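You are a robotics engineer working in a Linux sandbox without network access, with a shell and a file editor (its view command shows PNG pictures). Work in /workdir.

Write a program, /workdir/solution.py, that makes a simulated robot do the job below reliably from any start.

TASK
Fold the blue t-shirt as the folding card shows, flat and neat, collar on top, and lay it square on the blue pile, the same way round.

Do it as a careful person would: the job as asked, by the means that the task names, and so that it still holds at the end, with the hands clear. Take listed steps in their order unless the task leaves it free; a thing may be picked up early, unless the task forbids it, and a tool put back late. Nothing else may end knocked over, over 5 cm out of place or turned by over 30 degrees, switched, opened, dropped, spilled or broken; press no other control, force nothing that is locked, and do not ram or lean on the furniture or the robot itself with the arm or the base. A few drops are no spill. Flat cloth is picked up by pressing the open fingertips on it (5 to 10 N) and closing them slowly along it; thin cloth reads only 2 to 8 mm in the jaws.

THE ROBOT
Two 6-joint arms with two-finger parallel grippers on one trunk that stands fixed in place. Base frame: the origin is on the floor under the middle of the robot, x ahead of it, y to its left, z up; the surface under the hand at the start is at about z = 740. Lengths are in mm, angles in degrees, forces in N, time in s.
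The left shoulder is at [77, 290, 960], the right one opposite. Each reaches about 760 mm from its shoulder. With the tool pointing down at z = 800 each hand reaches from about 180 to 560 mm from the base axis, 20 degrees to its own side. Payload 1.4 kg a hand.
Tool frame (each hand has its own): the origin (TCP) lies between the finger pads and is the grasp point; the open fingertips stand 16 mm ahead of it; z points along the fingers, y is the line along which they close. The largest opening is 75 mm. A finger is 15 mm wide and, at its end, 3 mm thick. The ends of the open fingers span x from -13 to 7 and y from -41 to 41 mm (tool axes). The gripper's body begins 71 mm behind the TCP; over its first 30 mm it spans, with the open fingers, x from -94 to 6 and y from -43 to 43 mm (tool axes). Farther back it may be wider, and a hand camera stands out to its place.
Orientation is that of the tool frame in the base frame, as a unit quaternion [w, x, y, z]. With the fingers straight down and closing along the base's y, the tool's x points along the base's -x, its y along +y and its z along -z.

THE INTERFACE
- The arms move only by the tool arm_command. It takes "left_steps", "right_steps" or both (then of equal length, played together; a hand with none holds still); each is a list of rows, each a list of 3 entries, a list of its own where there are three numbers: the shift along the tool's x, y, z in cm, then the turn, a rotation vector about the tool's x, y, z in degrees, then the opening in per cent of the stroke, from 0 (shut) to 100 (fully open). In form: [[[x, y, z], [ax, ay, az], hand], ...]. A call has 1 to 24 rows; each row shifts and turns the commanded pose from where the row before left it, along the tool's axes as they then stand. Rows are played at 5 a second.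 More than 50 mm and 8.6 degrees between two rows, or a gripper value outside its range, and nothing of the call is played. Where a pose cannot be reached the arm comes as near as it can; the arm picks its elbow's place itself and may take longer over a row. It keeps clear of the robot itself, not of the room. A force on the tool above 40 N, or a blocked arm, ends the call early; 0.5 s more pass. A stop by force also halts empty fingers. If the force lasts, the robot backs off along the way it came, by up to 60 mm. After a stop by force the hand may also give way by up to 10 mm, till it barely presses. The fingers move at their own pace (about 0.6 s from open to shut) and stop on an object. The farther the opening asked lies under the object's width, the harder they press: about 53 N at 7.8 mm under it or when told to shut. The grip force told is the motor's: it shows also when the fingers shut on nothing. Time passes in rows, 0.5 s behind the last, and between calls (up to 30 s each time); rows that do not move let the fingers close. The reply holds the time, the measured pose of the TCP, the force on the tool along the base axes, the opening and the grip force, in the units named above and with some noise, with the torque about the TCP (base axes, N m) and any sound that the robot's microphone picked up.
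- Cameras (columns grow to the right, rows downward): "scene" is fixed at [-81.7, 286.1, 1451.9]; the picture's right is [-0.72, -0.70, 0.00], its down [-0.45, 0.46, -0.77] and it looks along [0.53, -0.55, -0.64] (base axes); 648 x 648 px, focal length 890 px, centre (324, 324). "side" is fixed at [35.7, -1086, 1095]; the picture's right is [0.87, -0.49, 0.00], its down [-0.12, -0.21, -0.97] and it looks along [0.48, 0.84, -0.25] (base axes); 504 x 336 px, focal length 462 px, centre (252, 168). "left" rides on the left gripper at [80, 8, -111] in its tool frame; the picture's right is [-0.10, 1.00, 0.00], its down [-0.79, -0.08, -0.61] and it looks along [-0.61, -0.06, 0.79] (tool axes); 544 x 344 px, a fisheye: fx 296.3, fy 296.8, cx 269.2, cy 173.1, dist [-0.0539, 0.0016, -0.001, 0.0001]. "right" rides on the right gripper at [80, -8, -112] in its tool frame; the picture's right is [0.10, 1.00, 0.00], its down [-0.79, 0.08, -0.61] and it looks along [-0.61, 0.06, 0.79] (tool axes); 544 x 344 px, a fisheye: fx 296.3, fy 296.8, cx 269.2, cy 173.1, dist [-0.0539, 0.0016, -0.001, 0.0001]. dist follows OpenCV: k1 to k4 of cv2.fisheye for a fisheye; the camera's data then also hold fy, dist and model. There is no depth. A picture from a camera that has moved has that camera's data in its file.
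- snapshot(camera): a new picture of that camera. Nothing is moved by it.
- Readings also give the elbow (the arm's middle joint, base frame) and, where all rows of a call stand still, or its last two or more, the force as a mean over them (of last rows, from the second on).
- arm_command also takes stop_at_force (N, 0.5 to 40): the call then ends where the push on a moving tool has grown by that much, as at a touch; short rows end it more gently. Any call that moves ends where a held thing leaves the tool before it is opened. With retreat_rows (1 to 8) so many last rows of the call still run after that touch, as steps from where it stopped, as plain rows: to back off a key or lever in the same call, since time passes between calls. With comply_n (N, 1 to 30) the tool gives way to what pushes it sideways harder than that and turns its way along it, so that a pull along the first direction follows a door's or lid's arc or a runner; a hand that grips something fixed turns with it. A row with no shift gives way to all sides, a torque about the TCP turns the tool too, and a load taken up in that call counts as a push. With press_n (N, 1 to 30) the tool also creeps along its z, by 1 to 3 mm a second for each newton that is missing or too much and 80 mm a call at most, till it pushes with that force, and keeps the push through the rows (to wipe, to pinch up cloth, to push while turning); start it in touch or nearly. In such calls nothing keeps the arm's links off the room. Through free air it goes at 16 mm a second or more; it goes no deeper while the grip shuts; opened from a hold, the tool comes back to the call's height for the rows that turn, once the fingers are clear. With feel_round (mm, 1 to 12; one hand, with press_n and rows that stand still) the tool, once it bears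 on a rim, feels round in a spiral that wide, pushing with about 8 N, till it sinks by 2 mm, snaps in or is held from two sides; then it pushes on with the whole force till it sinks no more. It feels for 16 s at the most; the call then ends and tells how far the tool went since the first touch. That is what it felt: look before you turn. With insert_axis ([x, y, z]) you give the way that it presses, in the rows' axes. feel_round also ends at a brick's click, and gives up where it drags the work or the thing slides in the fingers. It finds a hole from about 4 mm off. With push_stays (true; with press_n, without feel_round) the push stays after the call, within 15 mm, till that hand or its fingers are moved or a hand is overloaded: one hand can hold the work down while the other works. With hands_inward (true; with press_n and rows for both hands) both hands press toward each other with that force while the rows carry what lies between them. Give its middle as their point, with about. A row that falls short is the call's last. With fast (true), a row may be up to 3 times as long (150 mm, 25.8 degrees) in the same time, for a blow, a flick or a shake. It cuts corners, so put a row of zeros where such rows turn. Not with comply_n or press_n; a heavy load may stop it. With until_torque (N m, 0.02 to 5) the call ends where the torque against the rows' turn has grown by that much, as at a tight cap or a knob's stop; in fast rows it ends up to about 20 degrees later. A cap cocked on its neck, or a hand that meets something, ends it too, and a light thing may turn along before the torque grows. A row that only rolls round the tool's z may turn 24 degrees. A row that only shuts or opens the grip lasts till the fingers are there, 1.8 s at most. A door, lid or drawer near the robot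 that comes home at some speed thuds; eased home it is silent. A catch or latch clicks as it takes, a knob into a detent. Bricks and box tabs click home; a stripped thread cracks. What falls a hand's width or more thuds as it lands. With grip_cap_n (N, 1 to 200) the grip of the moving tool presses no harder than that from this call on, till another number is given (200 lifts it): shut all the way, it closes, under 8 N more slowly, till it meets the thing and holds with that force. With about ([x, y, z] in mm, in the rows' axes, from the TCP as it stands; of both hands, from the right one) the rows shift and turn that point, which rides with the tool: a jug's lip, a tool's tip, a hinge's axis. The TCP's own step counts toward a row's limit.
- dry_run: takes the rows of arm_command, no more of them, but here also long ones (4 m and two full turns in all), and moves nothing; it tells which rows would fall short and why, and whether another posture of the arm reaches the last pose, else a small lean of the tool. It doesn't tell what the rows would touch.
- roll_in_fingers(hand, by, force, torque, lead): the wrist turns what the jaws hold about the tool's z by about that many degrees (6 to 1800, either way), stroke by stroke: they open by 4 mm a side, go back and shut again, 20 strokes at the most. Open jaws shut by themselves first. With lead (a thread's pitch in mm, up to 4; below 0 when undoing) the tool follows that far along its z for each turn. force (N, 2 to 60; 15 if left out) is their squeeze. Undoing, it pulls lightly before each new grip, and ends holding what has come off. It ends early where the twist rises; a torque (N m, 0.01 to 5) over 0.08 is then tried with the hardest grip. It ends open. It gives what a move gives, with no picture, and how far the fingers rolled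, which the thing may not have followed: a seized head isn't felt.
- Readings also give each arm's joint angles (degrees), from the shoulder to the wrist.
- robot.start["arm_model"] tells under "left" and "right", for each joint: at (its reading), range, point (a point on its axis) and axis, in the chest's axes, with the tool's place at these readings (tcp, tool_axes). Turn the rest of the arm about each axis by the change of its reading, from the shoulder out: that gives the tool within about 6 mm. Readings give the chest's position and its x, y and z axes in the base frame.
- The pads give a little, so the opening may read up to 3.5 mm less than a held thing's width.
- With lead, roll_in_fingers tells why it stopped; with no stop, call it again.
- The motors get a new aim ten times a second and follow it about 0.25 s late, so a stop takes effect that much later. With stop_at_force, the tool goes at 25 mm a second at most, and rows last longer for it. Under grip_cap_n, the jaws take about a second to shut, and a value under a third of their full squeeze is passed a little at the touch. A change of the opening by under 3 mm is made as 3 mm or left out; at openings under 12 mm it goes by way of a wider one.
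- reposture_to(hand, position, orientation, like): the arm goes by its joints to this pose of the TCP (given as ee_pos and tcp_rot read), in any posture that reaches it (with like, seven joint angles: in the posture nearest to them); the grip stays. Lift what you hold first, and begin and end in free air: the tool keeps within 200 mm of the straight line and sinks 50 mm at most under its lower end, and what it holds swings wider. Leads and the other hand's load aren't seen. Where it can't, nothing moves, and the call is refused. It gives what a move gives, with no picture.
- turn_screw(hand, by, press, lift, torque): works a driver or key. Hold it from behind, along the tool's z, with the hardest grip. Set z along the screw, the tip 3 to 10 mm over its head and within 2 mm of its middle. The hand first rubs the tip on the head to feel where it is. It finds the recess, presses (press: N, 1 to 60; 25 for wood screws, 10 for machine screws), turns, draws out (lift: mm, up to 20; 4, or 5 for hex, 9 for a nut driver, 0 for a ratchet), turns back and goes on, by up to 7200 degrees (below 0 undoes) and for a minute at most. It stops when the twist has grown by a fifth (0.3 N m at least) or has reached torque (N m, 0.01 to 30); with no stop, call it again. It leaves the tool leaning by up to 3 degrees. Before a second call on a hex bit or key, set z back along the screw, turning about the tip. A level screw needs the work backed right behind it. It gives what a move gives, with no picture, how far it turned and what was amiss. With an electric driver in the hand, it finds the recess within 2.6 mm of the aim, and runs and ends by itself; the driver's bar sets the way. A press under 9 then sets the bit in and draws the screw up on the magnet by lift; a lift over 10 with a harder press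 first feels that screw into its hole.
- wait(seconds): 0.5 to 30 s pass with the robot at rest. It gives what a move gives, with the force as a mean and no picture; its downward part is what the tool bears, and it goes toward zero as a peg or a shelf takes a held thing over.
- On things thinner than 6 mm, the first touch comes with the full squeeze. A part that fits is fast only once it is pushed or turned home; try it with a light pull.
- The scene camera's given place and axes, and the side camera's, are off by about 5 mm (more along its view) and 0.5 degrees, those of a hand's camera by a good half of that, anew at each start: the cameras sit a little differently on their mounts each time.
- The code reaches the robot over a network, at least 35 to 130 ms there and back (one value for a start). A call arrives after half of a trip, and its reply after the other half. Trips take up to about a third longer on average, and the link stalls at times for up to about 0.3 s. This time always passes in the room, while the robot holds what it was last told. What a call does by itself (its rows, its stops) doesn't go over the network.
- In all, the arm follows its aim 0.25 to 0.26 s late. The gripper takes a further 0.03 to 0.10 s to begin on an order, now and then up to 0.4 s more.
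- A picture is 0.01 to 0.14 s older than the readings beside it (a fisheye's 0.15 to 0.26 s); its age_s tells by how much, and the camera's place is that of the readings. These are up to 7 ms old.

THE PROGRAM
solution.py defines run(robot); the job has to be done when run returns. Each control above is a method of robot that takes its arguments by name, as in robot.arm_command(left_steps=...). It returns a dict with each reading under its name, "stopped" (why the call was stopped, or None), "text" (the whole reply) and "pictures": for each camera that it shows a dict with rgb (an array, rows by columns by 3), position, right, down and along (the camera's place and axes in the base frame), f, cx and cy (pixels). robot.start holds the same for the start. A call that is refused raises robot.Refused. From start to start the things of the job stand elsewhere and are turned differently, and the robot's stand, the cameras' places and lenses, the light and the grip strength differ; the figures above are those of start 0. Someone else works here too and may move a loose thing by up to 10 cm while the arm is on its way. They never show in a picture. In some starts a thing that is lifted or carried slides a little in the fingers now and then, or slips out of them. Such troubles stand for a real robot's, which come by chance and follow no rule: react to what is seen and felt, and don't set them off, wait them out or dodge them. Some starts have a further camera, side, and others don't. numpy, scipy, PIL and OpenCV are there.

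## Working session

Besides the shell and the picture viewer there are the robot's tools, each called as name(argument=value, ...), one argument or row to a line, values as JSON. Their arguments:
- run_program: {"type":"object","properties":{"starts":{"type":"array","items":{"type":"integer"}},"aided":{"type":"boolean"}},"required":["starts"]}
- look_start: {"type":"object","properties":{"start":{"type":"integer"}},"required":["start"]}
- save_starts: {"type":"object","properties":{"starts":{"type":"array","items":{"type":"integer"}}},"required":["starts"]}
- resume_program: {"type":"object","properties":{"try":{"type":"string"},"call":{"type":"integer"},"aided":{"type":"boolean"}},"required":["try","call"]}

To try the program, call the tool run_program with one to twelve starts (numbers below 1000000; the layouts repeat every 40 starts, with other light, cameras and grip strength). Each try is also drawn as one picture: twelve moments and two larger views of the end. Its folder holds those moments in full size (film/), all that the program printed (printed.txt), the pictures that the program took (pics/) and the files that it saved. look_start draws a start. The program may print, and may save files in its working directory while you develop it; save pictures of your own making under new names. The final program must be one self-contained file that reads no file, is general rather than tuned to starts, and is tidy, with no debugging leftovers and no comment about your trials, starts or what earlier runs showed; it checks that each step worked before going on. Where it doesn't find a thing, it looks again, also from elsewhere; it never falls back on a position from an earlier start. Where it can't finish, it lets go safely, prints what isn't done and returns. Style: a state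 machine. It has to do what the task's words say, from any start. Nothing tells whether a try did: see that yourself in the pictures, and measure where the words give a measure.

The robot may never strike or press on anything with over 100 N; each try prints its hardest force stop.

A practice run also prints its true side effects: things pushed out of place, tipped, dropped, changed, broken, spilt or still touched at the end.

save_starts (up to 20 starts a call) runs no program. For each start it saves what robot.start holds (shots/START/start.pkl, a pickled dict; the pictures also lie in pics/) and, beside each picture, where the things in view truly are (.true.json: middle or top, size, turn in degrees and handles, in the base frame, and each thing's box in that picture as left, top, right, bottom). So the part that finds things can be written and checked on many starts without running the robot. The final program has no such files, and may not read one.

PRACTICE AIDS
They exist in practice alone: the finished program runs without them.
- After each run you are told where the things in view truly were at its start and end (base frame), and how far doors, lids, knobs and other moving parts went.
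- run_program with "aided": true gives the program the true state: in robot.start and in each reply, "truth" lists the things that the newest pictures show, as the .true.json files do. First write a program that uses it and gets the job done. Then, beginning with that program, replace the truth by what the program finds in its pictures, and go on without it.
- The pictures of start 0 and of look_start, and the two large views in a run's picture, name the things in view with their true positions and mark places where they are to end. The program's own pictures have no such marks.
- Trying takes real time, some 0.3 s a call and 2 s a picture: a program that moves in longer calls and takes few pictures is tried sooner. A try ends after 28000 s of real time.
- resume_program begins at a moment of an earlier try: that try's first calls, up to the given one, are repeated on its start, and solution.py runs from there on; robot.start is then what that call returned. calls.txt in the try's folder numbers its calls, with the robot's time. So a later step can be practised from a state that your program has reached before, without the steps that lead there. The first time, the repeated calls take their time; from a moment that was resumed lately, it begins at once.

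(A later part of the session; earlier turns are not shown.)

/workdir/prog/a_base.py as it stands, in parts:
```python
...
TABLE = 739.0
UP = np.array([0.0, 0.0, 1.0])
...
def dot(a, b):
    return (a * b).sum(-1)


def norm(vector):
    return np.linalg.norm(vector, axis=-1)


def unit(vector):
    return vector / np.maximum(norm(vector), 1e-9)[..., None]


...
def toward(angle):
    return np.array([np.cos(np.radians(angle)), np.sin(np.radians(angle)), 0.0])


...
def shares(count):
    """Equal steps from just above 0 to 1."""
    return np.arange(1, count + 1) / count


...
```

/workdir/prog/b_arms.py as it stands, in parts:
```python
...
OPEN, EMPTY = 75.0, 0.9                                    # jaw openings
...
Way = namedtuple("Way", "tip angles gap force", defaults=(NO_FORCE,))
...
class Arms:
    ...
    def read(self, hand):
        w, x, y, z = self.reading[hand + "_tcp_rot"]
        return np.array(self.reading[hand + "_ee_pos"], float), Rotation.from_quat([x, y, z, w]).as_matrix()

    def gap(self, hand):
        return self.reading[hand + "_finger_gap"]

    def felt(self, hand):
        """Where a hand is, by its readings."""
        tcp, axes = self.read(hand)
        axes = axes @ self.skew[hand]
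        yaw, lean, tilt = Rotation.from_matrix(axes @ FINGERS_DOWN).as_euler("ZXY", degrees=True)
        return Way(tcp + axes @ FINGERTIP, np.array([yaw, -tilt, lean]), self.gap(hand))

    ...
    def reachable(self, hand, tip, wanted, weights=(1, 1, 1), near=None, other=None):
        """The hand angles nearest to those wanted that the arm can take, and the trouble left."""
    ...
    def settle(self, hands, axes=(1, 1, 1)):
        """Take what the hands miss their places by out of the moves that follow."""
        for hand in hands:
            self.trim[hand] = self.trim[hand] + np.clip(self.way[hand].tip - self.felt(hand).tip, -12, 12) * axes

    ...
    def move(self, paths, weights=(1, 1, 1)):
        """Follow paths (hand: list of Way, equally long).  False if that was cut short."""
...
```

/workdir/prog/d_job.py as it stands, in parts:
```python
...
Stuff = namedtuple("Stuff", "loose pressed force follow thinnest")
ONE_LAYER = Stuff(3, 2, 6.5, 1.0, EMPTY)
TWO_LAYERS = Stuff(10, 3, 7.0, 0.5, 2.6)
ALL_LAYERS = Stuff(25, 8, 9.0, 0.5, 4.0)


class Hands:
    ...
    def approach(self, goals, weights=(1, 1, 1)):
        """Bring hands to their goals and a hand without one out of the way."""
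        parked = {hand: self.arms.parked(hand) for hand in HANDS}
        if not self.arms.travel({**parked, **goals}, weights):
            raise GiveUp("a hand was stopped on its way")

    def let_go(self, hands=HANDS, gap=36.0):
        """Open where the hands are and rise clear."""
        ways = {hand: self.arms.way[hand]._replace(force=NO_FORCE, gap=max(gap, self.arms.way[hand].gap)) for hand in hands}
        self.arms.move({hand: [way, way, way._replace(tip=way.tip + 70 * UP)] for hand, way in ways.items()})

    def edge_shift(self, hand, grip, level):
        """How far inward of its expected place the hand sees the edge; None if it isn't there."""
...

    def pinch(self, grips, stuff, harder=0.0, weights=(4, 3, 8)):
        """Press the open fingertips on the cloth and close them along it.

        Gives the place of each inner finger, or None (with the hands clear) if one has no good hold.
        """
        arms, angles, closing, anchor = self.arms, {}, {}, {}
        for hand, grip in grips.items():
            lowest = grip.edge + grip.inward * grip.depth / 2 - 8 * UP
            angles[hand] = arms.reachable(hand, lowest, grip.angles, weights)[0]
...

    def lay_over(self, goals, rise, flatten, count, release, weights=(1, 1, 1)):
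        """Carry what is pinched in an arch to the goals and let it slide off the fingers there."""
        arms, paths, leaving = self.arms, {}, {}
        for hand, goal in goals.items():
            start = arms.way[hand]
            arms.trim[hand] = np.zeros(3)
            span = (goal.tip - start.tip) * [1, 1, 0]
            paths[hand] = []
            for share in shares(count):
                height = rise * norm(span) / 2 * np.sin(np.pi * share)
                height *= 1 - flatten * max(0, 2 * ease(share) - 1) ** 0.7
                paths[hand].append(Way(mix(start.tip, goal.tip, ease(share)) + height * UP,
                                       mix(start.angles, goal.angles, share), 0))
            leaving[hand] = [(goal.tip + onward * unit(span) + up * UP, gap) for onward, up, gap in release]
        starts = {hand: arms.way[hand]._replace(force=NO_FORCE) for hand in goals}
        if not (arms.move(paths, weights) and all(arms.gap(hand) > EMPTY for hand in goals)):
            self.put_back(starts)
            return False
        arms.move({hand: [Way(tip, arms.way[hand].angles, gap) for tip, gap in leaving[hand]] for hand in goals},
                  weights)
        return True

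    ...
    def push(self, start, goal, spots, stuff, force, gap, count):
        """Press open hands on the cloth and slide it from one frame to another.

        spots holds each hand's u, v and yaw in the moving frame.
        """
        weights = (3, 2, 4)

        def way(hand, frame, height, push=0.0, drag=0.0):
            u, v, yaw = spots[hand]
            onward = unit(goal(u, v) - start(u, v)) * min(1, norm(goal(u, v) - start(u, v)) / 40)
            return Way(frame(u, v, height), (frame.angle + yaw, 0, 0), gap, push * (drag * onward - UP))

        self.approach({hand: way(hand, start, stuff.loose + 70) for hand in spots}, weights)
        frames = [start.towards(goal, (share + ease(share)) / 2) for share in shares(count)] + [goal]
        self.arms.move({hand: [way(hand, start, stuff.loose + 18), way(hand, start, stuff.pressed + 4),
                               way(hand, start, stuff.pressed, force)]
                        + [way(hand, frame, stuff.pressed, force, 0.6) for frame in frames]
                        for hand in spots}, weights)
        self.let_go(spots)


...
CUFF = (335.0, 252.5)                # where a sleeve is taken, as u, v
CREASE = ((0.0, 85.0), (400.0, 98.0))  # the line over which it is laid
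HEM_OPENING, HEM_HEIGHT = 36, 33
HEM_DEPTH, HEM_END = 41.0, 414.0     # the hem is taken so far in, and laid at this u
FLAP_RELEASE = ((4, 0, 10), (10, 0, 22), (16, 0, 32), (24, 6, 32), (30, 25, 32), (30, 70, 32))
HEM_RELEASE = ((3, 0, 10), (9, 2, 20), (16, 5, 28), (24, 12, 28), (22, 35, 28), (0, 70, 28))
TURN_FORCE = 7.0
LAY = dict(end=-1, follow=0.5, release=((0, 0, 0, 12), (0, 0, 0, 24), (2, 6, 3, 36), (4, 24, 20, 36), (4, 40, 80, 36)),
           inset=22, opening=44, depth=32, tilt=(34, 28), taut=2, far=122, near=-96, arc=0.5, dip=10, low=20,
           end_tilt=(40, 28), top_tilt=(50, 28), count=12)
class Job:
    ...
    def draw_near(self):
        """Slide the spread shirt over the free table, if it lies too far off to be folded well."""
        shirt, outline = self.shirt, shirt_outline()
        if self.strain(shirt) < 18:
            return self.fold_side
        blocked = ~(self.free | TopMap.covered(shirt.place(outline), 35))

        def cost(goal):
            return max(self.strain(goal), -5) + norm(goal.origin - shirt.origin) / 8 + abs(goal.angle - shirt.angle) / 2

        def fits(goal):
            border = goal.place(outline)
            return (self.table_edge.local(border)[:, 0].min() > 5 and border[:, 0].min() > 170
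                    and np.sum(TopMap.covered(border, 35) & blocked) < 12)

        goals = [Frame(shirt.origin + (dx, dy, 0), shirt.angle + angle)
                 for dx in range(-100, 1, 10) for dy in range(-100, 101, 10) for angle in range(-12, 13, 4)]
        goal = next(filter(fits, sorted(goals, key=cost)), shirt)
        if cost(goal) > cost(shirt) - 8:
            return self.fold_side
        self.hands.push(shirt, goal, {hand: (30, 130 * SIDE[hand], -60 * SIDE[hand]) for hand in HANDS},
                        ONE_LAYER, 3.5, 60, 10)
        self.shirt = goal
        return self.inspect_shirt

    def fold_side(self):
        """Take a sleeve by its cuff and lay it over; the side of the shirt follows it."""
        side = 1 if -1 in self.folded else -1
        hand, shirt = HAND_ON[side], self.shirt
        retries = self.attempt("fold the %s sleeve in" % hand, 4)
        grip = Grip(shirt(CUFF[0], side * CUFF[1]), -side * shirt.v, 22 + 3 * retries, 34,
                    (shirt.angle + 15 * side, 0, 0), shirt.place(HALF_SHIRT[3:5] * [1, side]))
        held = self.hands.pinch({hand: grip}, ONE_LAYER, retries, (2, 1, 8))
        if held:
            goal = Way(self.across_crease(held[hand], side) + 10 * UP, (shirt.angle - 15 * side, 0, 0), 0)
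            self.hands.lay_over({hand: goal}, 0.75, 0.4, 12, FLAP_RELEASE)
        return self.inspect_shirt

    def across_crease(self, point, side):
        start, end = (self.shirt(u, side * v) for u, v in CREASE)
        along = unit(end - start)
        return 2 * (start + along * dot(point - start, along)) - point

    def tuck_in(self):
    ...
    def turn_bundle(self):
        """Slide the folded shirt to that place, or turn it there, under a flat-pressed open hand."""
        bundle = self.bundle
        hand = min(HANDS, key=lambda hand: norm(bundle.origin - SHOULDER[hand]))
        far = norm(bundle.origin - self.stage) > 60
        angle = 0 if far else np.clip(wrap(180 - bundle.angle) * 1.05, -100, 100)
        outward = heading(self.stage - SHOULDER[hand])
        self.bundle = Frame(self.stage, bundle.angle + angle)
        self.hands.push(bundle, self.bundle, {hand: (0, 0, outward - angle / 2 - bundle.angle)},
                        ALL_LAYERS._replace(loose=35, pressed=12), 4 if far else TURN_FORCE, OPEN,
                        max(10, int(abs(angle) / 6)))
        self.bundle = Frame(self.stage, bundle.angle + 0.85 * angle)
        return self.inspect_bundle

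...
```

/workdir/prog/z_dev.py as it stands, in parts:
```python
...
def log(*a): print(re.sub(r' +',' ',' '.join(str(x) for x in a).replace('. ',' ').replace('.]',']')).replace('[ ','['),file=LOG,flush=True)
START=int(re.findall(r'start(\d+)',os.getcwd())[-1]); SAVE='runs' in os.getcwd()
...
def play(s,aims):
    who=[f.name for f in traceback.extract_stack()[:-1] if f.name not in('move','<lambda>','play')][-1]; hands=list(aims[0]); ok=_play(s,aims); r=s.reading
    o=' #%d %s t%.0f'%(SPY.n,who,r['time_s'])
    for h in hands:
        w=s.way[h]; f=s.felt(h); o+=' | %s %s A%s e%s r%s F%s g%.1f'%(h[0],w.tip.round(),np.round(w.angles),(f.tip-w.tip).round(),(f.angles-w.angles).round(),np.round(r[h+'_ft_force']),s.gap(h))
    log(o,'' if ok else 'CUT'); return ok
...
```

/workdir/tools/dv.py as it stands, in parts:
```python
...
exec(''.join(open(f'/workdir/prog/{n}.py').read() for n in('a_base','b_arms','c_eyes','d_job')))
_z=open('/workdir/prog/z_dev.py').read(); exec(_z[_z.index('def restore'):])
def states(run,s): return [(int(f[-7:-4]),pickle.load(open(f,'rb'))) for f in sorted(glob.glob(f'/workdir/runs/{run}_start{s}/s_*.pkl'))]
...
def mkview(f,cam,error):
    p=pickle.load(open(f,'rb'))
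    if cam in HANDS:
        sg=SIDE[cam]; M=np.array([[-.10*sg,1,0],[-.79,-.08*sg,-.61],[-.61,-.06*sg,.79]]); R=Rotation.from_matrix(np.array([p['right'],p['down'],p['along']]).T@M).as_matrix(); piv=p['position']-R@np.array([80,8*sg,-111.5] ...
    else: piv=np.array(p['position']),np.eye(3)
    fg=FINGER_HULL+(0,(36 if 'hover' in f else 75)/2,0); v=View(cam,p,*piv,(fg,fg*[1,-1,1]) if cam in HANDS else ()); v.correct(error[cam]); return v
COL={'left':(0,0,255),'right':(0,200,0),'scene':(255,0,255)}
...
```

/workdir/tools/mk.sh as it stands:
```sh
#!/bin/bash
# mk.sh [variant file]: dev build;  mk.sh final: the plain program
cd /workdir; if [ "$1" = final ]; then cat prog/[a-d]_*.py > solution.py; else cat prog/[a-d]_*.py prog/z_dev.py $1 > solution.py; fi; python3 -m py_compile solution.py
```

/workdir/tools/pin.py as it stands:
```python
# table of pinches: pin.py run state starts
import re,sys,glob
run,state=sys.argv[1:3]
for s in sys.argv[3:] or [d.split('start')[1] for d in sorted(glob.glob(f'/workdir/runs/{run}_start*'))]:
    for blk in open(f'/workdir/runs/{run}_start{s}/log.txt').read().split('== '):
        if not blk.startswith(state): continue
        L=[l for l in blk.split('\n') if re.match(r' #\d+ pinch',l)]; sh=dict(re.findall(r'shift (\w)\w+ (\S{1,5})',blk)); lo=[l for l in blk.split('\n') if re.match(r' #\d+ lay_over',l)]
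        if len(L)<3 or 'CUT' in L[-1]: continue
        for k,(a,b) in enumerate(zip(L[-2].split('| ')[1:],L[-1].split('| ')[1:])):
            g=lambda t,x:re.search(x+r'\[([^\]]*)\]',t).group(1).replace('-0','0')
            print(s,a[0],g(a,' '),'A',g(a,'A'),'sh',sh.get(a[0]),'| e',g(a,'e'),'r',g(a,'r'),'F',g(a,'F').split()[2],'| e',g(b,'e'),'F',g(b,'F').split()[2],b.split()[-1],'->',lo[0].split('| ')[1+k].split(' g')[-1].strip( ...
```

```bash
cd /workdir && python3 - <<'EOF'
p='prog/d_job.py'; s=open(p).read()
a=s.index("    def pinch(self"); b=s.index("    def lay_over(self")
s=s[:a]+'''    def press(self, ways, force, weights):
        """Bear down on the cloth until each hand reads that force.  Gives the pushes that do it, or None."""
        pushes = {hand: force / 2 for hand in ways}
        for _ in range(4):
            if not self.arms.move({hand: [way._replace(force=-pushes[hand] * UP)] * 3
                                   for hand, way in ways.items()}, weights):
                return None
            missing = {hand: force - self.arms.force(hand)[2] for hand in ways}
            pushes = {hand: pushes[hand] + missing[hand] for hand in ways}
            if max(map(abs, missing.values())) < 2.5:
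                break
        return pushes

    def pinch(self, grips, stuff, harder=0.0, weights=(4, 3, 8)):
        """Press the open fingertips on the cloth and close them along it.

        Gives how far each edge lay off its expected place, or None (with the hands clear) without a good hold.
        """
        arms, angles, closing = self.arms, {}, {}
        off = {hand: np.zeros(3) for hand in grips}
        for hand, grip in grips.items():
            lowest = grip.edge + grip.inward * grip.depth / 2 - 8 * UP
            angles[hand] = arms.reachable(hand, lowest, grip.angles, weights)[0]
            closing[hand] = toward(angles[hand][0] + 90) * np.sign(toward(angles[hand][0] + 90) @ grip.inward)

        def way(hand, height, shut=0.0, push=0.0):
            grip = grips[hand]
            depth = grip.depth - 1 - grip.opening / 2 * (1 - shut * stuff.follow)
            height += HEEL * abs(np.sin(np.radians(angles[hand][1])))
            return Way(grip.edge + off[hand] + depth * closing[hand] + height * UP, angles[hand],
                       grip.opening * (1 - shut), -push * UP)

        self.approach({hand: way(hand, 80)._replace(gap=OPEN) for hand in grips}, weights)
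        arms.move({hand: [way(hand, stuff.loose + 20)._replace(gap=OPEN)] * 2 for hand in grips}, weights)
        arms.settle(grips, (1, 1, 0))
        for hand, grip in grips.items():
            shift = 0 if grip.border is None else self.edge_shift(hand, grip, grip.edge[2] + stuff.loose / 2 + 1)
            if shift is None:
                self.let_go(grips)
                return None
            off[hand] = shift * grip.inward
        arms.move({hand: [way(hand, stuff.loose + height) for height in (20, 16, 12, 8)] for hand in grips}, weights)
        pushes = self.press({hand: way(hand, stuff.pressed) for hand in grips}, stuff.force + harder, weights)
        if pushes and arms.move({hand: [way(hand, stuff.pressed, shut, pushes[hand]) for shut in np.r_[0, shares(6), 1]]
                                 for hand in grips}, weights):
            if all(arms.gap(hand) > max(EMPTY, stuff.thinnest - harder) for hand in grips):
                return off
        self.let_go(grips)
        return None

'''+s[b:]
s=s.replace('''        def way(hand, frame, height, push=0.0, drag=0.0):
            u, v, yaw = spots[hand]
            onward = unit(goal(u, v) - start(u, v)) * min(1, norm(goal(u, v) - start(u, v)) / 40)
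            return Way(frame(u, v, height), (frame.angle + yaw, 0, 0), gap, push * (drag * onward - UP))
''','''        def way(hand, frame, height, push=0.0, drag=0.0):
            u, v, yaw = spots[hand]
            onward = unit(goal(u, v) - start(u, v)) * min(1, norm(goal(u, v) - start(u, v)) / 40)
            return Way(frame(u, v, height), (frame.angle + yaw, 0, 0), gap, drag * onward - push * UP)
''')
s=s.replace('''        self.arms.move({hand: [way(hand, start, stuff.loose + 18), way(hand, start, stuff.pressed + 4),
                               way(hand, start, stuff.pressed, force)]
                        + [way(hand, frame, stuff.pressed, force, 0.6) for frame in frames]
                        for hand in spots}, weights)
''','''        self.arms.move({hand: [way(hand, start, stuff.loose + 18), way(hand, start, stuff.pressed + 8)]
                        for hand in spots}, weights)
        pushes = self.press({hand: way(hand, start, stuff.pressed) for hand in spots}, force, weights)
        if pushes:
            self.arms.move({hand: [way(hand, frame, stuff.pressed, pushes[hand], 0.6 * force) for frame in frames]
                            for hand in spots}, weights)
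''')
s=s.replace('''ONE_LAYER = Stuff(3, 2, 6.5, 1.0, EMPTY)
TWO_LAYERS = Stuff(10, 3, 7.0, 0.5, 2.6)
ALL_LAYERS = Stuff(25, 8, 9.0, 0.5, 4.0)
''','''ONE_LAYER = Stuff(3, 2, 8.5, 1.0, EMPTY)
TWO_LAYERS = Stuff(10, 6, 10.0, 0.5, 2.4)
ALL_LAYERS = Stuff(25, 9, 10.0, 0.5, 4.0)
HEEL = 10.0    # a tilted finger touches this far behind the middle of its end
''')
s=s.replace('''        held = self.hands.pinch({hand: grip}, ONE_LAYER, retries, (2, 1, 8))
        if held:
            goal = Way(self.across_crease(held[hand], side) + 10 * UP, (shirt.angle - 15 * side, 0, 0), 0)
''','''        off = self.hands.pinch({hand: grip}, ONE_LAYER, retries / 2, (2, 1, 8))
        if off:
            tip = self.across_crease(self.arms.way[hand].tip - off[hand], side) + off[hand]
            goal = Way(np.r_[tip[:2], TABLE + 10], (shirt.angle - 15 * side, 0, 0), 0)
''')
s=s.replace('''        start, end = (self.shirt(u, side * v) for u, v in CREASE)
        along = unit(end - start)
        return 2 * (start + along * dot(point - start, along)) - point
''','''        start, end = (self.shirt(u, side * v) for u, v in CREASE)
        across = np.cross(UP, unit(end - start))
        return point - 2 * across * dot(point - start, across)
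''')
s=s.replace("CREASE = ((0.0, 85.0), (400.0, 98.0))","CREASE = ((0.0, 76.0), (400.0, 99.0))")
s=s.replace("ONE_LAYER, 3.5, 60, 10)","ONE_LAYER, 4.5, 60, 10)").replace("4 if far else TURN_FORCE","5 if far else TURN_FORCE").replace("TURN_FORCE = 7.0","TURN_FORCE = 8.0")
open(p,'w').write(s)
p='prog/b_arms.py'; s=open(p).read()
s=s.replace('''    def felt(self, hand):''','''    def force(self, hand):
        return np.array(self.reading[hand + "_ft_force"], float)

    def felt(self, hand):''')
open(p,'w').write(s)
p='prog/z_dev.py'; s=open(p).read()
s=s.replace("if f.name not in('move','<lambda>','play')][-1]","if f.name not in('move','<lambda>','play','<dictcomp>')][-1]")
open(p,'w').write(s)
p='tools/dv.py'; s=open(p).read()
s=s.replace("(36 if 'hover' in f else 75)/2","75/2")
open(p,'w').write(s)
p='tools/pin.py'; s=open(p).read()
s=s.replace("""r' #\\d+ pinch'""","""r' #\\d+ (pinch|press)'""").replace("'F',g(a,'F').split()[2],'| e'","'F',[g(x.split('| ')[1+k],'F').split()[2] for x in L if 'press' in x],'| e'")
open(p,'w').write(s)
EOF
grep -h "mean\|force" runs/018_start7/calls.txt | head -3 | cut -c1-200; grep -h "bundle \[" runs/018_start{0,7,17,34,38}/log.txt | awk 'NR%3==1' | head -14
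cat > var/v19.py <<'EOF'
PLAN={0:(1,0),3:(1,1),7:(1,2),17:(2,0),23:(2,1),24:(2,2),25:(0,0),28:(0,1),29:(1,3),34:(2,3),38:(0,2),4:(0,3)}
def variant():
    global HEM_OPENING,HEM_DEPTH,HEM_HEIGHT,TWO_LAYERS,CREASE,HEM_RELEASE
    a,c=PLAN[START]; log('VARIANT',a,c)
    if a==1: HEM_OPENING,HEM_DEPTH,HEM_HEIGHT=36,24.,26; TWO_LAYERS=Stuff(10,6,10.,1.,2.0); HEM_RELEASE=FLAP_RELEASE
    if a==2: HEM_OPENING,HEM_DEPTH,HEM_HEIGHT=44,31.,26; TWO_LAYERS=Stuff(10,6,10.,1.,2.0); HEM_RELEASE=((4,0,10),(10,0,22),(17,0,34),(26,6,34),(32,25,34),(32,70,34))
    if c==1: LAY.update(follow=1.,opening=40,depth=26,release=((2,0,0,12),(6,0,0,24),(12,2,2,36),(20,6,14,36),(24,10,80,36)),near=-88)
    if c==2: LAY.update(arc=.9,far=125,dip=0,taut=6)
    if c==3: LAY.update(arc=.2,far=135,dip=20,taut=6,follow=1.,count=18)
EOF
tools/mk.sh var/v19.py
```

```text
 bundle [519.1 7.5] 13.9 [226.3 169 186 ]
 bundle [391.4 -30.9] 160.3 [254.4 165.4 185.9]
 bundle [404.1 -26.1] -0.5 [217.1 198.1 183.4]
 bundle [408.1 -12.5] -177.2 [229.2 186.7 184.6]
 bundle [407.5 -10.8] -178.2 [228.9 186.9 182.3]
 bundle [396.3 -20.7] -0.1 [225.2 177.2 188.5]
 bundle [407.1 -28.2] -176.0 [235.5 185.3 182.9]
 bundle [407 -18.5] 2.6 [237.6 192.5 176.3]
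 bundle [393.7 -22.2] 169.7 [243.9 206.1 177.1]
 bundle [516.9 102.4] 4.4 [218.2 178.5 179.9]
 bundle [397.1 -26.3] 177.2 [227.4 168.8 177.3]
 bundle [398.7 -24.8] 177.5 [228.6 167.9 178.4]
```

run_program(
  starts=[0,3,7,17,23,24,25,28,29,34,38,4],
  aided=true,
)

```text
start 0: the program ran to its end; ended at 175 s after 108 calls; force stops 0; side effects: none; picture: runs/019_start0/film.png
truly, at the start (base frame, mm): blue t-shirt middle [465.0, -4.0, 742.0], its own corners (two of the hem, then the upper outer ends) [[268.0, -211.0, 742.0], [207.0, 117.0, 742.0], [531.0, 265.0, 743.0], [625.0, -231.0, 743.0]], the middle of its top edge [664.0, 34.0, 742.0], 100% lying open; folded blue t-shirt middle [312.0, -438.0, 792.0], turned -84.0 degrees; folded blue t-shirt middle [324.0, -433.0, 771.0], turned -83.0 degrees; folded blue t-shirt middle [318.0, -431.0, 750.0], turned -85.0 degrees
truly, at the end (base frame, mm): blue t-shirt middle [293.0, -447.0, 817.0], its own corners (two of the hem, then the upper outer ends) [[348.0, -418.0, 808.0], [398.0, -529.0, 793.0], [354.0, -450.0, 807.0], [348.0, -448.0, 817.0]], the middle of its top edge [410.0, -426.0, 804.0], 29% lying open; folded blue t-shirt middle [312.0, -438.0, 792.0], turned -84.0 degrees; folded blue t-shirt middle [324.0, -433.0, 771.0], turned -83.0 degrees; folded blue t-shirt middle [318.0, -431.0, 750.0], turned -85.0 degrees; folding card middle [608.0, -539.0, 873.0], turned -100.0 degrees; grey tote middle [596.0, 600.0, 777.0], turned 0.0 degrees

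start 3: the program ran to its end; ended at 236 s after 190 calls; force stops 0; side effects: none; picture: runs/019_start3/film.png
truly, at the start (base frame, mm): blue t-shirt middle [425.0, 40.0, 742.0], its own corners (two of the hem, then the upper outer ends) [[196.0, -131.0, 742.0], [191.0, 202.0, 742.0], [534.0, 293.0, 742.0], [544.0, -210.0, 743.0]], the middle of its top edge [628.0, 43.0, 742.0], 100% lying open; folded blue t-shirt middle [378.0, -363.0, 792.0], turned -109.0 degrees; folded blue t-shirt middle [386.0, -370.0, 771.0], turned -107.0 degrees; folded blue t-shirt middle [382.0, -361.0, 750.0], turned -110.0 degrees
truly, at the end (base frame, mm): blue t-shirt middle [430.0, 38.0, 747.0], its own corners (two of the hem, then the upper outer ends) [[209.0, 3.0, 746.0], [214.0, 75.0, 746.0], [555.0, -10.0, 756.0], [552.0, 83.0, 756.0]], the middle of its top edge [627.0, 30.0, 742.0], 51% lying open; folded blue t-shirt middle [378.0, -363.0, 792.0], turned -109.0 degrees; folded blue t-shirt middle [386.0, -370.0, 771.0], turned -107.0 degrees; folded blue t-shirt middle [382.0, -361.0, 750.0], turned -110.0 degrees; folding card middle [702.0, -444.0, 873.0], turned -84.0 degrees

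start 7: the program ran to its end; ended at 170 s after 101 calls; force stops 0; side effects: none; picture: runs/019_start7/film.png
truly, at the start (base frame, mm): blue t-shirt middle [447.0, 48.0, 742.0], its own corners (two of the hem, then the upper outer ends) [[206.0, -104.0, 742.0], [226.0, 228.0, 742.0], [576.0, 294.0, 743.0], [547.0, -210.0, 743.0]], the middle of its top edge [650.0, 37.0, 742.0], 100% lying open; folded blue t-shirt middle [323.0, -371.0, 792.0], turned -87.0 degrees; folded blue t-shirt middle [336.0, -370.0, 771.0], turned -86.0 degrees; folded blue t-shirt middle [330.0, -367.0, 750.0], turned -89.0 degrees
truly, at the end (base frame, mm): blue t-shirt middle [274.0, -377.0, 815.0], its own corners (two of the hem, then the upper outer ends) [[318.0, -313.0, 806.0], [313.0, -457.0, 813.0], [303.0, -362.0, 805.0], [353.0, -371.0, 804.0]], the middle of its top edge [405.0, -391.0, 804.0], 31% lying open; folded blue t-shirt middle [323.0, -372.0, 792.0], turned -87.0 degrees; folded blue t-shirt middle [336.0, -370.0, 771.0], turned -86.0 degrees; folded blue t-shirt middle [330.0, -367.0, 750.0], turned -89.0 degrees

start 17: the program ran to its end; ended at 210 s after 147 calls; force stops 0; side effects: none; picture: runs/019_start17/film.png
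truly, at the start (base frame, mm): blue t-shirt middle [438.0, 39.0, 742.0], its own corners (two of the hem, then the upper outer ends) [[205.0, -126.0, 742.0], [208.0, 207.0, 742.0], [555.0, 290.0, 743.0], [550.0, -215.0, 743.0]], the middle of its top edge [641.0, 37.0, 742.0], 100% lying open; folded blue t-shirt middle [318.0, -428.0, 792.0], turned -90.0 degrees; folded blue t-shirt middle [331.0, -429.0, 771.0], turned -89.0 degrees; folded blue t-shirt middle [322.0, -426.0, 750.0], turned -92.0 degrees
truly, at the end (base frame, mm): blue t-shirt middle [405.0, -30.0, 752.0], its own corners (two of the hem, then the upper outer ends) [[310.0, 21.0, 764.0], [334.0, -76.0, 754.0], [367.0, 29.0, 752.0], [367.0, -73.0, 749.0]], the middle of its top edge [287.0, -32.0, 742.0], 28% lying open; folded blue t-shirt middle [318.0, -428.0, 792.0], turned -90.0 degrees; folded blue t-shirt middle [331.0, -429.0, 771.0], turned -89.0 degrees; folded blue t-shirt middle [322.0, -426.0, 750.0], turned -92.0 degrees; folding card middle [636.0, -526.0, 873.0], turned -73.0 degrees

start 23: the program ran to its end; ended at 222 s after 159 calls; force stops 1, the hardest at 45 N; side effects: none; picture: runs/019_start23/film.png
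truly, at the start (base frame, mm): blue t-shirt middle [435.0, 44.0, 742.0], its own corners (two of the hem, then the upper outer ends) [[188.0, -99.0, 742.0], [221.0, 233.0, 742.0], [574.0, 284.0, 743.0], [524.0, -218.0, 743.0]], the middle of its top edge [637.0, 24.0, 742.0], 100% lying open; folded blue t-shirt middle [300.0, -420.0, 792.0], turned -84.0 degrees; folded blue t-shirt middle [313.0, -416.0, 771.0], turned -83.0 degrees; folded blue t-shirt middle [306.0, -413.0, 750.0], turned -85.0 degrees
truly, at the end (base frame, mm): blue t-shirt middle [266.0, -433.0, 817.0], its own corners (two of the hem, then the upper outer ends) [[277.0, -353.0, 804.0], [344.0, -487.0, 816.0], [322.0, -403.0, 803.0], [319.0, -466.0, 821.0]], the middle of its top edge [385.0, -399.0, 804.0], 29% lying open; folded blue t-shirt middle [300.0, -420.0, 792.0], turned -84.0 degrees; folded blue t-shirt middle [313.0, -416.0, 771.0], turned -83.0 degrees; folded blue t-shirt middle [306.0, -413.0, 750.0], turned -85.0 degrees; folding card middle [660.0, -492.0, 873.0], turned -78.0 degrees

start 24: the program ran to its end; ended at 259 s after 218 calls; force stops 2, the hardest at 40 N; side effects: none; picture: runs/019_start24/film.png
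truly, at the start (base frame, mm): blue t-shirt middle [433.0, 17.0, 742.0], its own corners (two of the hem, then the upper outer ends) [[215.0, -166.0, 742.0], [190.0, 166.0, 742.0], [528.0, 278.0, 743.0], [567.0, -226.0, 743.0]], the middle of its top edge [635.0, 33.0, 742.0], 100% lying open; folded blue t-shirt middle [335.0, -365.0, 792.0], turned -71.0 degrees; folded blue t-shirt middle [346.0, -364.0, 771.0], turned -70.0 degrees; folded blue t-shirt middle [338.0, -359.0, 750.0], turned -72.0 degrees
truly, at the end (base frame, mm): blue t-shirt middle [424.0, 7.0, 748.0], its own corners (two of the hem, then the upper outer ends) [[209.0, -60.0, 748.0], [202.0, 40.0, 746.0], [542.0, -48.0, 762.0], [536.0, 58.0, 756.0]], the middle of its top edge [620.0, 27.0, 742.0], 48% lying open; folded blue t-shirt middle [335.0, -365.0, 792.0], turned -71.0 degrees; folded blue t-shirt middle [346.0, -364.0, 771.0], turned -70.0 degrees; folded blue t-shirt middle [338.0, -359.0, 750.0], turned -72.0 degrees

start 25: the program ran to its end; ended at 165 s after 100 calls; force stops 0; side effects: none; picture: runs/019_start25/film.png
truly, at the start (base frame, mm): blue t-shirt middle [444.0, 54.0, 742.0], its own corners (two of the hem, then the upper outer ends) [[211.0, -110.0, 742.0], [215.0, 223.0, 742.0], [559.0, 304.0, 741.0], [556.0, -200.0, 743.0]], the middle of its top edge [647.0, 52.0, 742.0], 100% lying open; folded blue t-shirt middle [330.0, -392.0, 792.0], turned -86.0 degrees; folded blue t-shirt middle [343.0, -389.0, 771.0], turned -85.0 degrees; folded blue t-shirt middle [337.0, -386.0, 750.0], turned -87.0 degrees
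truly, at the end (base frame, mm): blue t-shirt middle [305.0, -400.0, 817.0], its own corners (two of the hem, then the upper outer ends) [[357.0, -349.0, 804.0], [400.0, -455.0, 818.0], [381.0, -386.0, 815.0], [352.0, -416.0, 814.0]], the middle of its top edge [415.0, -382.0, 804.0], 28% lying open; folded blue t-shirt middle [330.0, -392.0, 792.0], turned -86.0 degrees; folded blue t-shirt middle [343.0, -389.0, 771.0], turned -85.0 degrees; folded blue t-shirt middle [337.0, -386.0, 750.0], turned -87.0 degrees

start 28: the program ran to its end; ended at 217 s after 148 calls; force stops 1, the hardest at 40 N; side effects: none; picture: runs/019_start28/film.png
truly, at the start (base frame, mm): blue t-shirt middle [426.0, 15.0, 742.0], its own corners (two of the hem, then the upper outer ends) [[203.0, -163.0, 742.0], [187.0, 170.0, 742.0], [528.0, 273.0, 743.0], [553.0, -231.0, 743.0]], the middle of its top edge [629.0, 25.0, 742.0], 100% lying open; folded blue t-shirt middle [316.0, -370.0, 792.0], turned -100.0 degrees; folded blue t-shirt middle [325.0, -380.0, 771.0], turned -98.0 degrees; folded blue t-shirt middle [320.0, -374.0, 750.0], turned -101.0 degrees
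truly, at the end (base frame, mm): blue t-shirt middle [305.0, -373.0, 818.0], its own corners (two of the hem, then the upper outer ends) [[406.0, -327.0, 809.0], [365.0, -431.0, 808.0], [364.0, -360.0, 819.0], [371.0, -407.0, 806.0]], the middle of its top edge [421.0, -397.0, 804.0], 29% lying open; folded blue t-shirt middle [316.0, -370.0, 792.0], turned -99.0 degrees; folded blue t-shirt middle [325.0, -380.0, 771.0], turned -98.0 degrees; folded blue t-shirt middle [320.0, -374.0, 750.0], turned -101.0 degrees; folding card middle [610.0, -515.0, 873.0], turned -92.0 degrees

start 29: the program ran to its end; ended at 220 s after 161 calls; force stops 0; side effects: none; picture: runs/019_start29/film.png
truly, at the start (base frame, mm): blue t-shirt middle [461.0, 54.0, 742.0], its own corners (two of the hem, then the upper outer ends) [[244.0, -130.0, 742.0], [217.0, 202.0, 742.0], [555.0, 315.0, 743.0], [596.0, -188.0, 743.0]], the middle of its top edge [663.0, 70.0, 742.0], 100% lying open; folded blue t-shirt middle [315.0, -375.0, 792.0], turned -92.0 degrees; folded blue t-shirt middle [325.0, -378.0, 771.0], turned -91.0 degrees; folded blue t-shirt middle [319.0, -374.0, 750.0], turned -94.0 degrees
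truly, at the end (base frame, mm): blue t-shirt middle [401.0, -29.0, 751.0], its own corners (two of the hem, then the upper outer ends) [[302.0, 35.0, 755.0], [310.0, -93.0, 758.0], [363.0, 7.0, 754.0], [371.0, -81.0, 745.0]], the middle of its top edge [288.0, -25.0, 742.0], 29% lying open; folded blue t-shirt middle [315.0, -375.0, 792.0], turned -92.0 degrees; folded blue t-shirt middle [325.0, -378.0, 771.0], turned -91.0 degrees; folded blue t-shirt middle [319.0, -374.0, 750.0], turned -94.0 degrees; folding card middle [661.0, -469.0, 873.0], turned -79.0 degrees

start 34: the program ran to its end; ended at 206 s after 130 calls; force stops 1, the hardest at 40 N; side effects: none; picture: runs/019_start34/film.png
truly, at the start (base frame, mm): blue t-shirt middle [436.0, 66.0, 742.0], its own corners (two of the hem, then the upper outer ends) [[203.0, -99.0, 742.0], [206.0, 234.0, 742.0], [553.0, 317.0, 743.0], [549.0, -188.0, 743.0]], the middle of its top edge [639.0, 64.0, 742.0], 100% lying open; folded blue t-shirt middle [301.0, -439.0, 792.0], turned -93.0 degrees; folded blue t-shirt middle [311.0, -443.0, 771.0], turned -92.0 degrees; folded blue t-shirt middle [305.0, -439.0, 750.0], turned -94.0 degrees
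truly, at the end (base frame, mm): blue t-shirt middle [300.0, -459.0, 812.0], its own corners (two of the hem, then the upper outer ends) [[384.0, -409.0, 804.0], [355.0, -537.0, 809.0], [381.0, -467.0, 805.0], [356.0, -483.0, 819.0]], the middle of its top edge [419.0, -454.0, 797.0], 31% lying open; folded blue t-shirt middle [300.0, -439.0, 792.0], turned -93.0 degrees; folded blue t-shirt middle [311.0, -443.0, 771.0], turned -92.0 degrees; folded blue t-shirt middle [305.0, -439.0, 750.0], turned -95.0 degrees; folding card middle [652.0, -481.0, 873.0], turned -79.0 degrees

start 38: the program ran to its end; ended at 163 s after 101 calls; force stops 0; side effects: lab shirt is still touched; picture: runs/019_start38/film.png
truly, at the start (base frame, mm): blue t-shirt middle [416.0, 92.0, 742.0], its own corners (two of the hem, then the upper outer ends) [[196.0, -90.0, 742.0], [174.0, 243.0, 742.0], [514.0, 352.0, 743.0], [548.0, -152.0, 743.0]], the middle of its top edge [618.0, 106.0, 742.0], 100% lying open; folded blue t-shirt middle [302.0, -366.0, 792.0], turned -83.0 degrees; folded blue t-shirt middle [314.0, -361.0, 771.0], turned -82.0 degrees; folded blue t-shirt middle [307.0, -358.0, 750.0], turned -85.0 degrees
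truly, at the end (base frame, mm): blue t-shirt middle [251.0, -373.0, 815.0], its own corners (two of the hem, then the upper outer ends) [[325.0, -296.0, 805.0], [311.0, -468.0, 797.0], [308.0, -363.0, 808.0], [295.0, -383.0, 819.0]], the middle of its top edge [372.0, -353.0, 804.0], 30% lying open; folded blue t-shirt middle [302.0, -366.0, 792.0], turned -83.0 degrees; folded blue t-shirt middle [314.0, -361.0, 771.0], turned -82.0 degrees; folded blue t-shirt middle [307.0, -358.0, 750.0], turned -85.0 degrees; folding card middle [675.0, -441.0, 873.0], turned -92.0 degrees

start 4: the program ran to its end; ended at 234 s after 140 calls; force stops 0; side effects: none; picture: runs/019_start4/film.png
truly, at the start (base frame, mm): blue t-shirt middle [440.0, 88.0, 742.0], its own corners (two of the hem, then the upper outer ends) [[255.0, -129.0, 742.0], [175.0, 194.0, 742.0], [491.0, 361.0, 743.0], [612.0, -129.0, 743.0]], the middle of its top edge [637.0, 137.0, 742.0], 100% lying open; folded blue t-shirt middle [352.0, -346.0, 792.0], turned -79.0 degrees; folded blue t-shirt middle [364.0, -340.0, 771.0], turned -78.0 degrees; folded blue t-shirt middle [357.0, -336.0, 750.0], turned -81.0 degrees
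truly, at the end (base frame, mm): blue t-shirt middle [330.0, -337.0, 810.0], its own corners (two of the hem, then the upper outer ends) [[404.0, -229.0, 781.0], [408.0, -451.0, 761.0], [382.0, -316.0, 807.0], [381.0, -350.0, 813.0]], the middle of its top edge [446.0, -296.0, 804.0], 34% lying open; folded blue t-shirt middle [352.0, -346.0, 792.0], turned -79.0 degrees; folded blue t-shirt middle [364.0, -340.0, 771.0], turned -78.0 degrees; folded blue t-shirt middle [357.0, -336.0, 750.0], turned -81.0 degrees; folding card middle [624.0, -478.0, 873.0], turned -92.0 degrees
```

```bash
cd /workdir; cat > tools/seq.sh <<'EOF'
#!/bin/bash
# seq.sh run : the states of each try
cd /workdir; for d in $(ls -d runs/$1_start* | sort -t t -k3 -n); do s=${d##*start}; echo "$s $(grep VARIANT $d/log.txt | cut -c9-): $(grep '^==' $d/log.txt | awk '{print $2}' | grep -v -E 'inspect_(shirt|bundle)|survey|draw_near|find_pile' | sed 's/fold_//;s/_bundle//;s/_on_pile//;s/inspect_pile/ip/' | uniq -c | awk '{printf "%s%s ",$2,($1>1?"x"$1:"")}') $(grep -E 'GIVEUP|CRASH' $d/log.txt) [$(grep -c '^ !' $d/log.txt)!] $(grep 'T FINAL' $d/log.txt | tail -1 | cut -c10- | sed 's/own.*neck/neck/;s/, / /g')"; done
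EOF
chmod +x tools/seq.sh; tools/seq.sh 019; python3 tools/pin.py 019 fold_hem | cut -c1-170
```

```text
0 1 0: sidex2 hem turnx4 lay ip   [0!] neck [99 2 2] corners [[-95 -88] [87 -119] [77 100] [-118 68]] top 40
3 1 1: sidex2 hemx6  GIVEUP could not fold the hem up [136!] 
4 0 3: sidex4 hemx2 turnx3 lay ip   [4!] neck [102 31 2] corners [[-103 -88] [91 -80] [80 124] [-117 104]] top 39
7 1 2: sidex2 hem turnx3 lay ip   [0!] neck [81 -23 2] corners [[-133 -88] [56 -110] [84 88] [-134 94]] top 49
17 2 0: sidex2 hem turnx3 layx6  GIVEUP could not pick up the folded shirt [4!] 
23 2 1: sidex2 hemx2 turnx3 layx2 ip   [43!] neck [87 12 2] corners [[-109 -96] [87 -107] [90 69] [-130 65]] top 53
24 2 2: sidex2 hemx6  GIVEUP could not fold the hem up [279!] 
25 0 0: sidex2 hem turnx3 lay ip   [0!] neck [85 4 2] corners [[-115 -89] [79 -105] [72 93] [-123 73]] top 40
28 0 1: sidex3 hem turnx3 layx3 ip   [3!] neck [108 -10 2] corners [[93 -100] [96 101] [-102 80] [-105 -95]] top 41
29 1 3: sidex3 hem turnx3 layx6  GIVEUP could not pick up the folded shirt [0!] 
34 2 3: sidex2 hem turnx3 lay turn lay ip   [8!] neck [120 -9 -5] corners [[96 -134] [107 91] [-92 72] [-103 -103]] top 31
38 0 2: sidex2 hem turnx3 lay ip   [9!] neck [71 4 2] corners [[-143 -81] [48 -113] [67 95] [-128 99]] top 41
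0 r 265 -96 750 A 99 30 0 sh 1.507 | e -2 0 1 r 1 0 0 F ['12', '11'] | e -7 1 1 F 5 g3.1 -> 3.1
0 l 239 32 750 A -81 30 0 sh -3.34 | e -7 8 -8 r -1 -2 -1 F ['7', '12'] | e -12 5 -7 F 6 g2.1 -> 2.1
17 r 221 -30 750 A 90 30 2 sh -5.86 | e -1 1 1 r 1 1 0 F ['15', '7', '10'] | e -9 2 -1 F 8 g3.7 -> 3.5
17 l 221 98 750 A -91 30 -2 sh -5.47 | e 2 -6 0 r -1 2 1 F ['19', '4', '10'] | e -5 -7 -1 F 8 g3.7 -> 2.3
23 r 210 -17 750 A 94 32 7 sh -0.94 | e 0 8 0 r -1 1 0 F ['17', '6', '12'] | e -8 9 -2 F 8 g2.6 -> 2.6
23 l 227 112 750 A -94 30 0 sh 7.053 | e -1 2 -2 r 0 0 0 F ['14', '9', '12'] | e -5 0 -1 F 6 g3.2 -> 3.2
24 r 226 -71 750 A 96 30 0 sh 5.578 | e 1 0 15 r 1 0 -1 F ['2', '2', '2', '2'] | e -32 -17 0 F 2 g0.0 -> 
24 l 208 54 750 A -95 30 -8 sh 0.599 | e -3 1 49 r 8 -2 1 F ['2', '1', '1', '2'] | e -43 35 2 F 3 g0.0 -> 
24 r 227 -71 750 A 96 30 0 sh 1.676 | e -3 1 16 r 2 0 0 F ['2', '3', '2', '2'] | e -37 -17 0 F 0 g0.0 -> 
24 l 207 55 750 A -95 30 -8 sh -5.03 | e -3 -1 39 r 3 -2 2 F ['2', '2', '2', '2'] | e -41 31 3 F 2 g0.0 -> 
24 r 230 -72 750 A 97 30 0 sh 3.365 | e -4 -5 4 r 1 -1 1 F ['1', '2', '3', '2'] | e -31 -14 -5 F 4 g0.0 -> 
24 l 209 53 750 A -93 28 -8 sh -2.85 | e -2 5 51 r 9 -3 2 F ['2', '0', '1', '1'] | e -40 26 20 F 2 g0.0 -> 
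24 r 229 -73 750 A 97 30 0 sh 4.183 | e -2 3 -2 r 1 -1 1 F ['1', '2', '3', '3'] | e -20 1 -4 F 10 g3.1 -> 
24 l 205 52 750 A -95 30 -9 sh -4.54 | e -3 -7 31 r 2 -1 1 F ['2', '1', '2', '2'] | e -39 21 2 F 2 g0.0 -> 
24 r 228 -77 750 A 97 30 0 sh 7.208 | e 0 0 -2 r 0 -2 1 F ['2', '2', '1', '2'] | e -18 -2 -4 F 10 g2.9 -> 
24 l 203 47 750 A -96 31 -10 sh -2.31 | e 1 11 53 r 10 -5 2 F ['2', '2', '1', '1'] | e -36 35 21 F 3 g0.0 -> 
25 r 241 4 750 A 90 30 0 sh -7.55 | e 2 2 2 r 0 0 0 F ['13', '9'] | e -1 3 2 F 7 g5.1 -> 4.5
25 l 249 132 750 A -90 30 0 sh 1.047 | e -4 2 -3 r -1 -1 -1 F ['11', '10'] | e -3 -1 -3 F 3 g6.1 -> 4.5
28 r 232 -69 750 A 93 30 0 sh -0.94 | e 0 0 0 r 1 0 0 F ['11', '12', '11'] | e -1 4 1 F 5 g5.5 -> 5.3
28 l 220 62 750 A -90 30 -2 sh -6.70 | e -2 1 1 r 1 0 -1 F ['17', '6', '10'] | e -5 0 0 F 6 g5.3 -> 3.0
29 r 248 -39 750 A 93 30 0 sh 2.457 | e -1 -1 -3 r 1 0 0 F ['11', '11', '9'] | e -7 3 -1 F 7 g2.7 -> 2.5
29 l 246 104 750 A -87 30 0 sh 8.365 | e 7 -7 3 r -1 1 1 F ['18', '5', '10'] | e -2 -7 2 F 6 g6.5 -> 3.1
3 r 202 -18 751 A 97 34 10 sh -2.77 | e -8 8 6 r -1 0 2 F ['2', '2', '2', '3'] | e -31 -7 -7 F 8 g0.0 -> 
3 l 216 109 751 A -94 34 -6 sh 10.72 | e -8 -4 1 r 2 0 -2 F ['19', '13', '11', '10'] | e -4 -19 6 F 2 g1.9 -> 
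3 r 203 -21 750 A 97 37 9 sh -5.90 | e -5 10 2 r 0 0 1 F ['10', '10'] | e -10 11 -3 F 17 g1.9 -> 
3 l 221 107 750 A -92 30 -4 sh 11.22 | e -4 0 0 r 2 -1 -1 F ['20', '12'] | e 5 -12 3 F 1 g1.2 -> 
3 r 207 -20 750 A 95 31 8 sh -5.56 | e -1 8 0 r -1 0 1 F ['12', '11'] | e -9 9 -1 F 3 g1.9 -> 
3 l 223 108 750 A -90 30 -3 sh 11.04 | e -4 -1 0 r 2 -1 -2 F ['22', '13'] | e 5 -12 1 F 2 g0.0 -> 
3 r 208 -19 750 A 96 38 7 sh -5.60 | e -7 -4 -2 r 0 -1 2 F ['7', '7', '8', '7'] | e -23 -6 -6 F 10 g0.0 -> 
3 l 226 109 750 A -91 30 -2 sh 13.04 | e -6 -1 0 r 2 -1 -2 F ['19', '14', '12', '13'] | e -10 -7 -2 F 1 g1.6 -> 
3 r 203 -16 751 A 98 42 8 sh -4.78 | e -8 -7 2 r -1 -1 1 F ['2', '2', '2', '3'] | e -28 -16 -6 F 6 g0.0 -> 
3 l 222 111 750 A -92 30 -4 sh 12.24 | e -6 -7 0 r 1 -1 -1 F ['22', '13', '14', '14'] | e -12 -16 -1 F 1 g1.9 -> 
34 r 233 2 750 A 91 30 0 sh 9.433 | e 5 10 5 r 2 3 -1 F ['19', '6', '9', '10'] | e -6 10 3 F 8 g3.0 -> 3.0
34 l 228 141 750 A -89 30 0 sh 6.841 | e -3 0 -3 r 1 0 -1 F ['16', '9', '7', '9'] | e -12 -1 -4 F 10 g2.3 -> 2.3
38 r 218 3 750 A 92 30 2 sh -2.15 | e -1 0 -1 r 1 0 0 F ['14', '8'] | e -2 4 -2 F 6 g4.5 -> 4.5
38 l 213 146 751 A -95 37 -6 sh 0.903 | e 0 -9 4 r -1 3 0 F ['17', '9'] | e -3 -9 3 F 3 g4.8 -> 4.8
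4 r 263 -24 750 A 100 30 0 sh -3.30 | e -6 -7 -8 r 0 -1 2 F ['5', '15', '8'] | e -8 -6 -7 F 7 g6.2 -> 
4 l 231 132 749 A -81 24 0 sh -6.96 | e -6 -1 -3 r 1 0 -1 F ['15', '4', '9'] | e -6 -2 -3 F 6 g2.1 -> 
4 r 264 -25 750 A 101 30 0 sh -3.52 | e -6 -8 -9 r 1 -2 2 F ['7', '13'] | e -8 -6 -8 F 7 g3.0 -> 3.0
4 l 229 131 749 A -79 24 -2 sh -8.60 | e -5 3 -3 r 1 -1 -2 F ['16', '11'] | e -3 -3 -3 F 6 g1.8 -> 1.8
7 r 231 10 750 A 88 30 0 sh -12.4 | e 1 2 2 r -1 0 1 F ['14', '7', '8'] | e -4 3 1 F 10 g3.3 -> 2.9
7 l 254 142 750 A -92 30 0 sh 6.189 | e -3 1 -3 r -1 -1 -1 F ['10', '11', '10'] | e -9 0 -3 F 3 g4.3 -> 2.9
```

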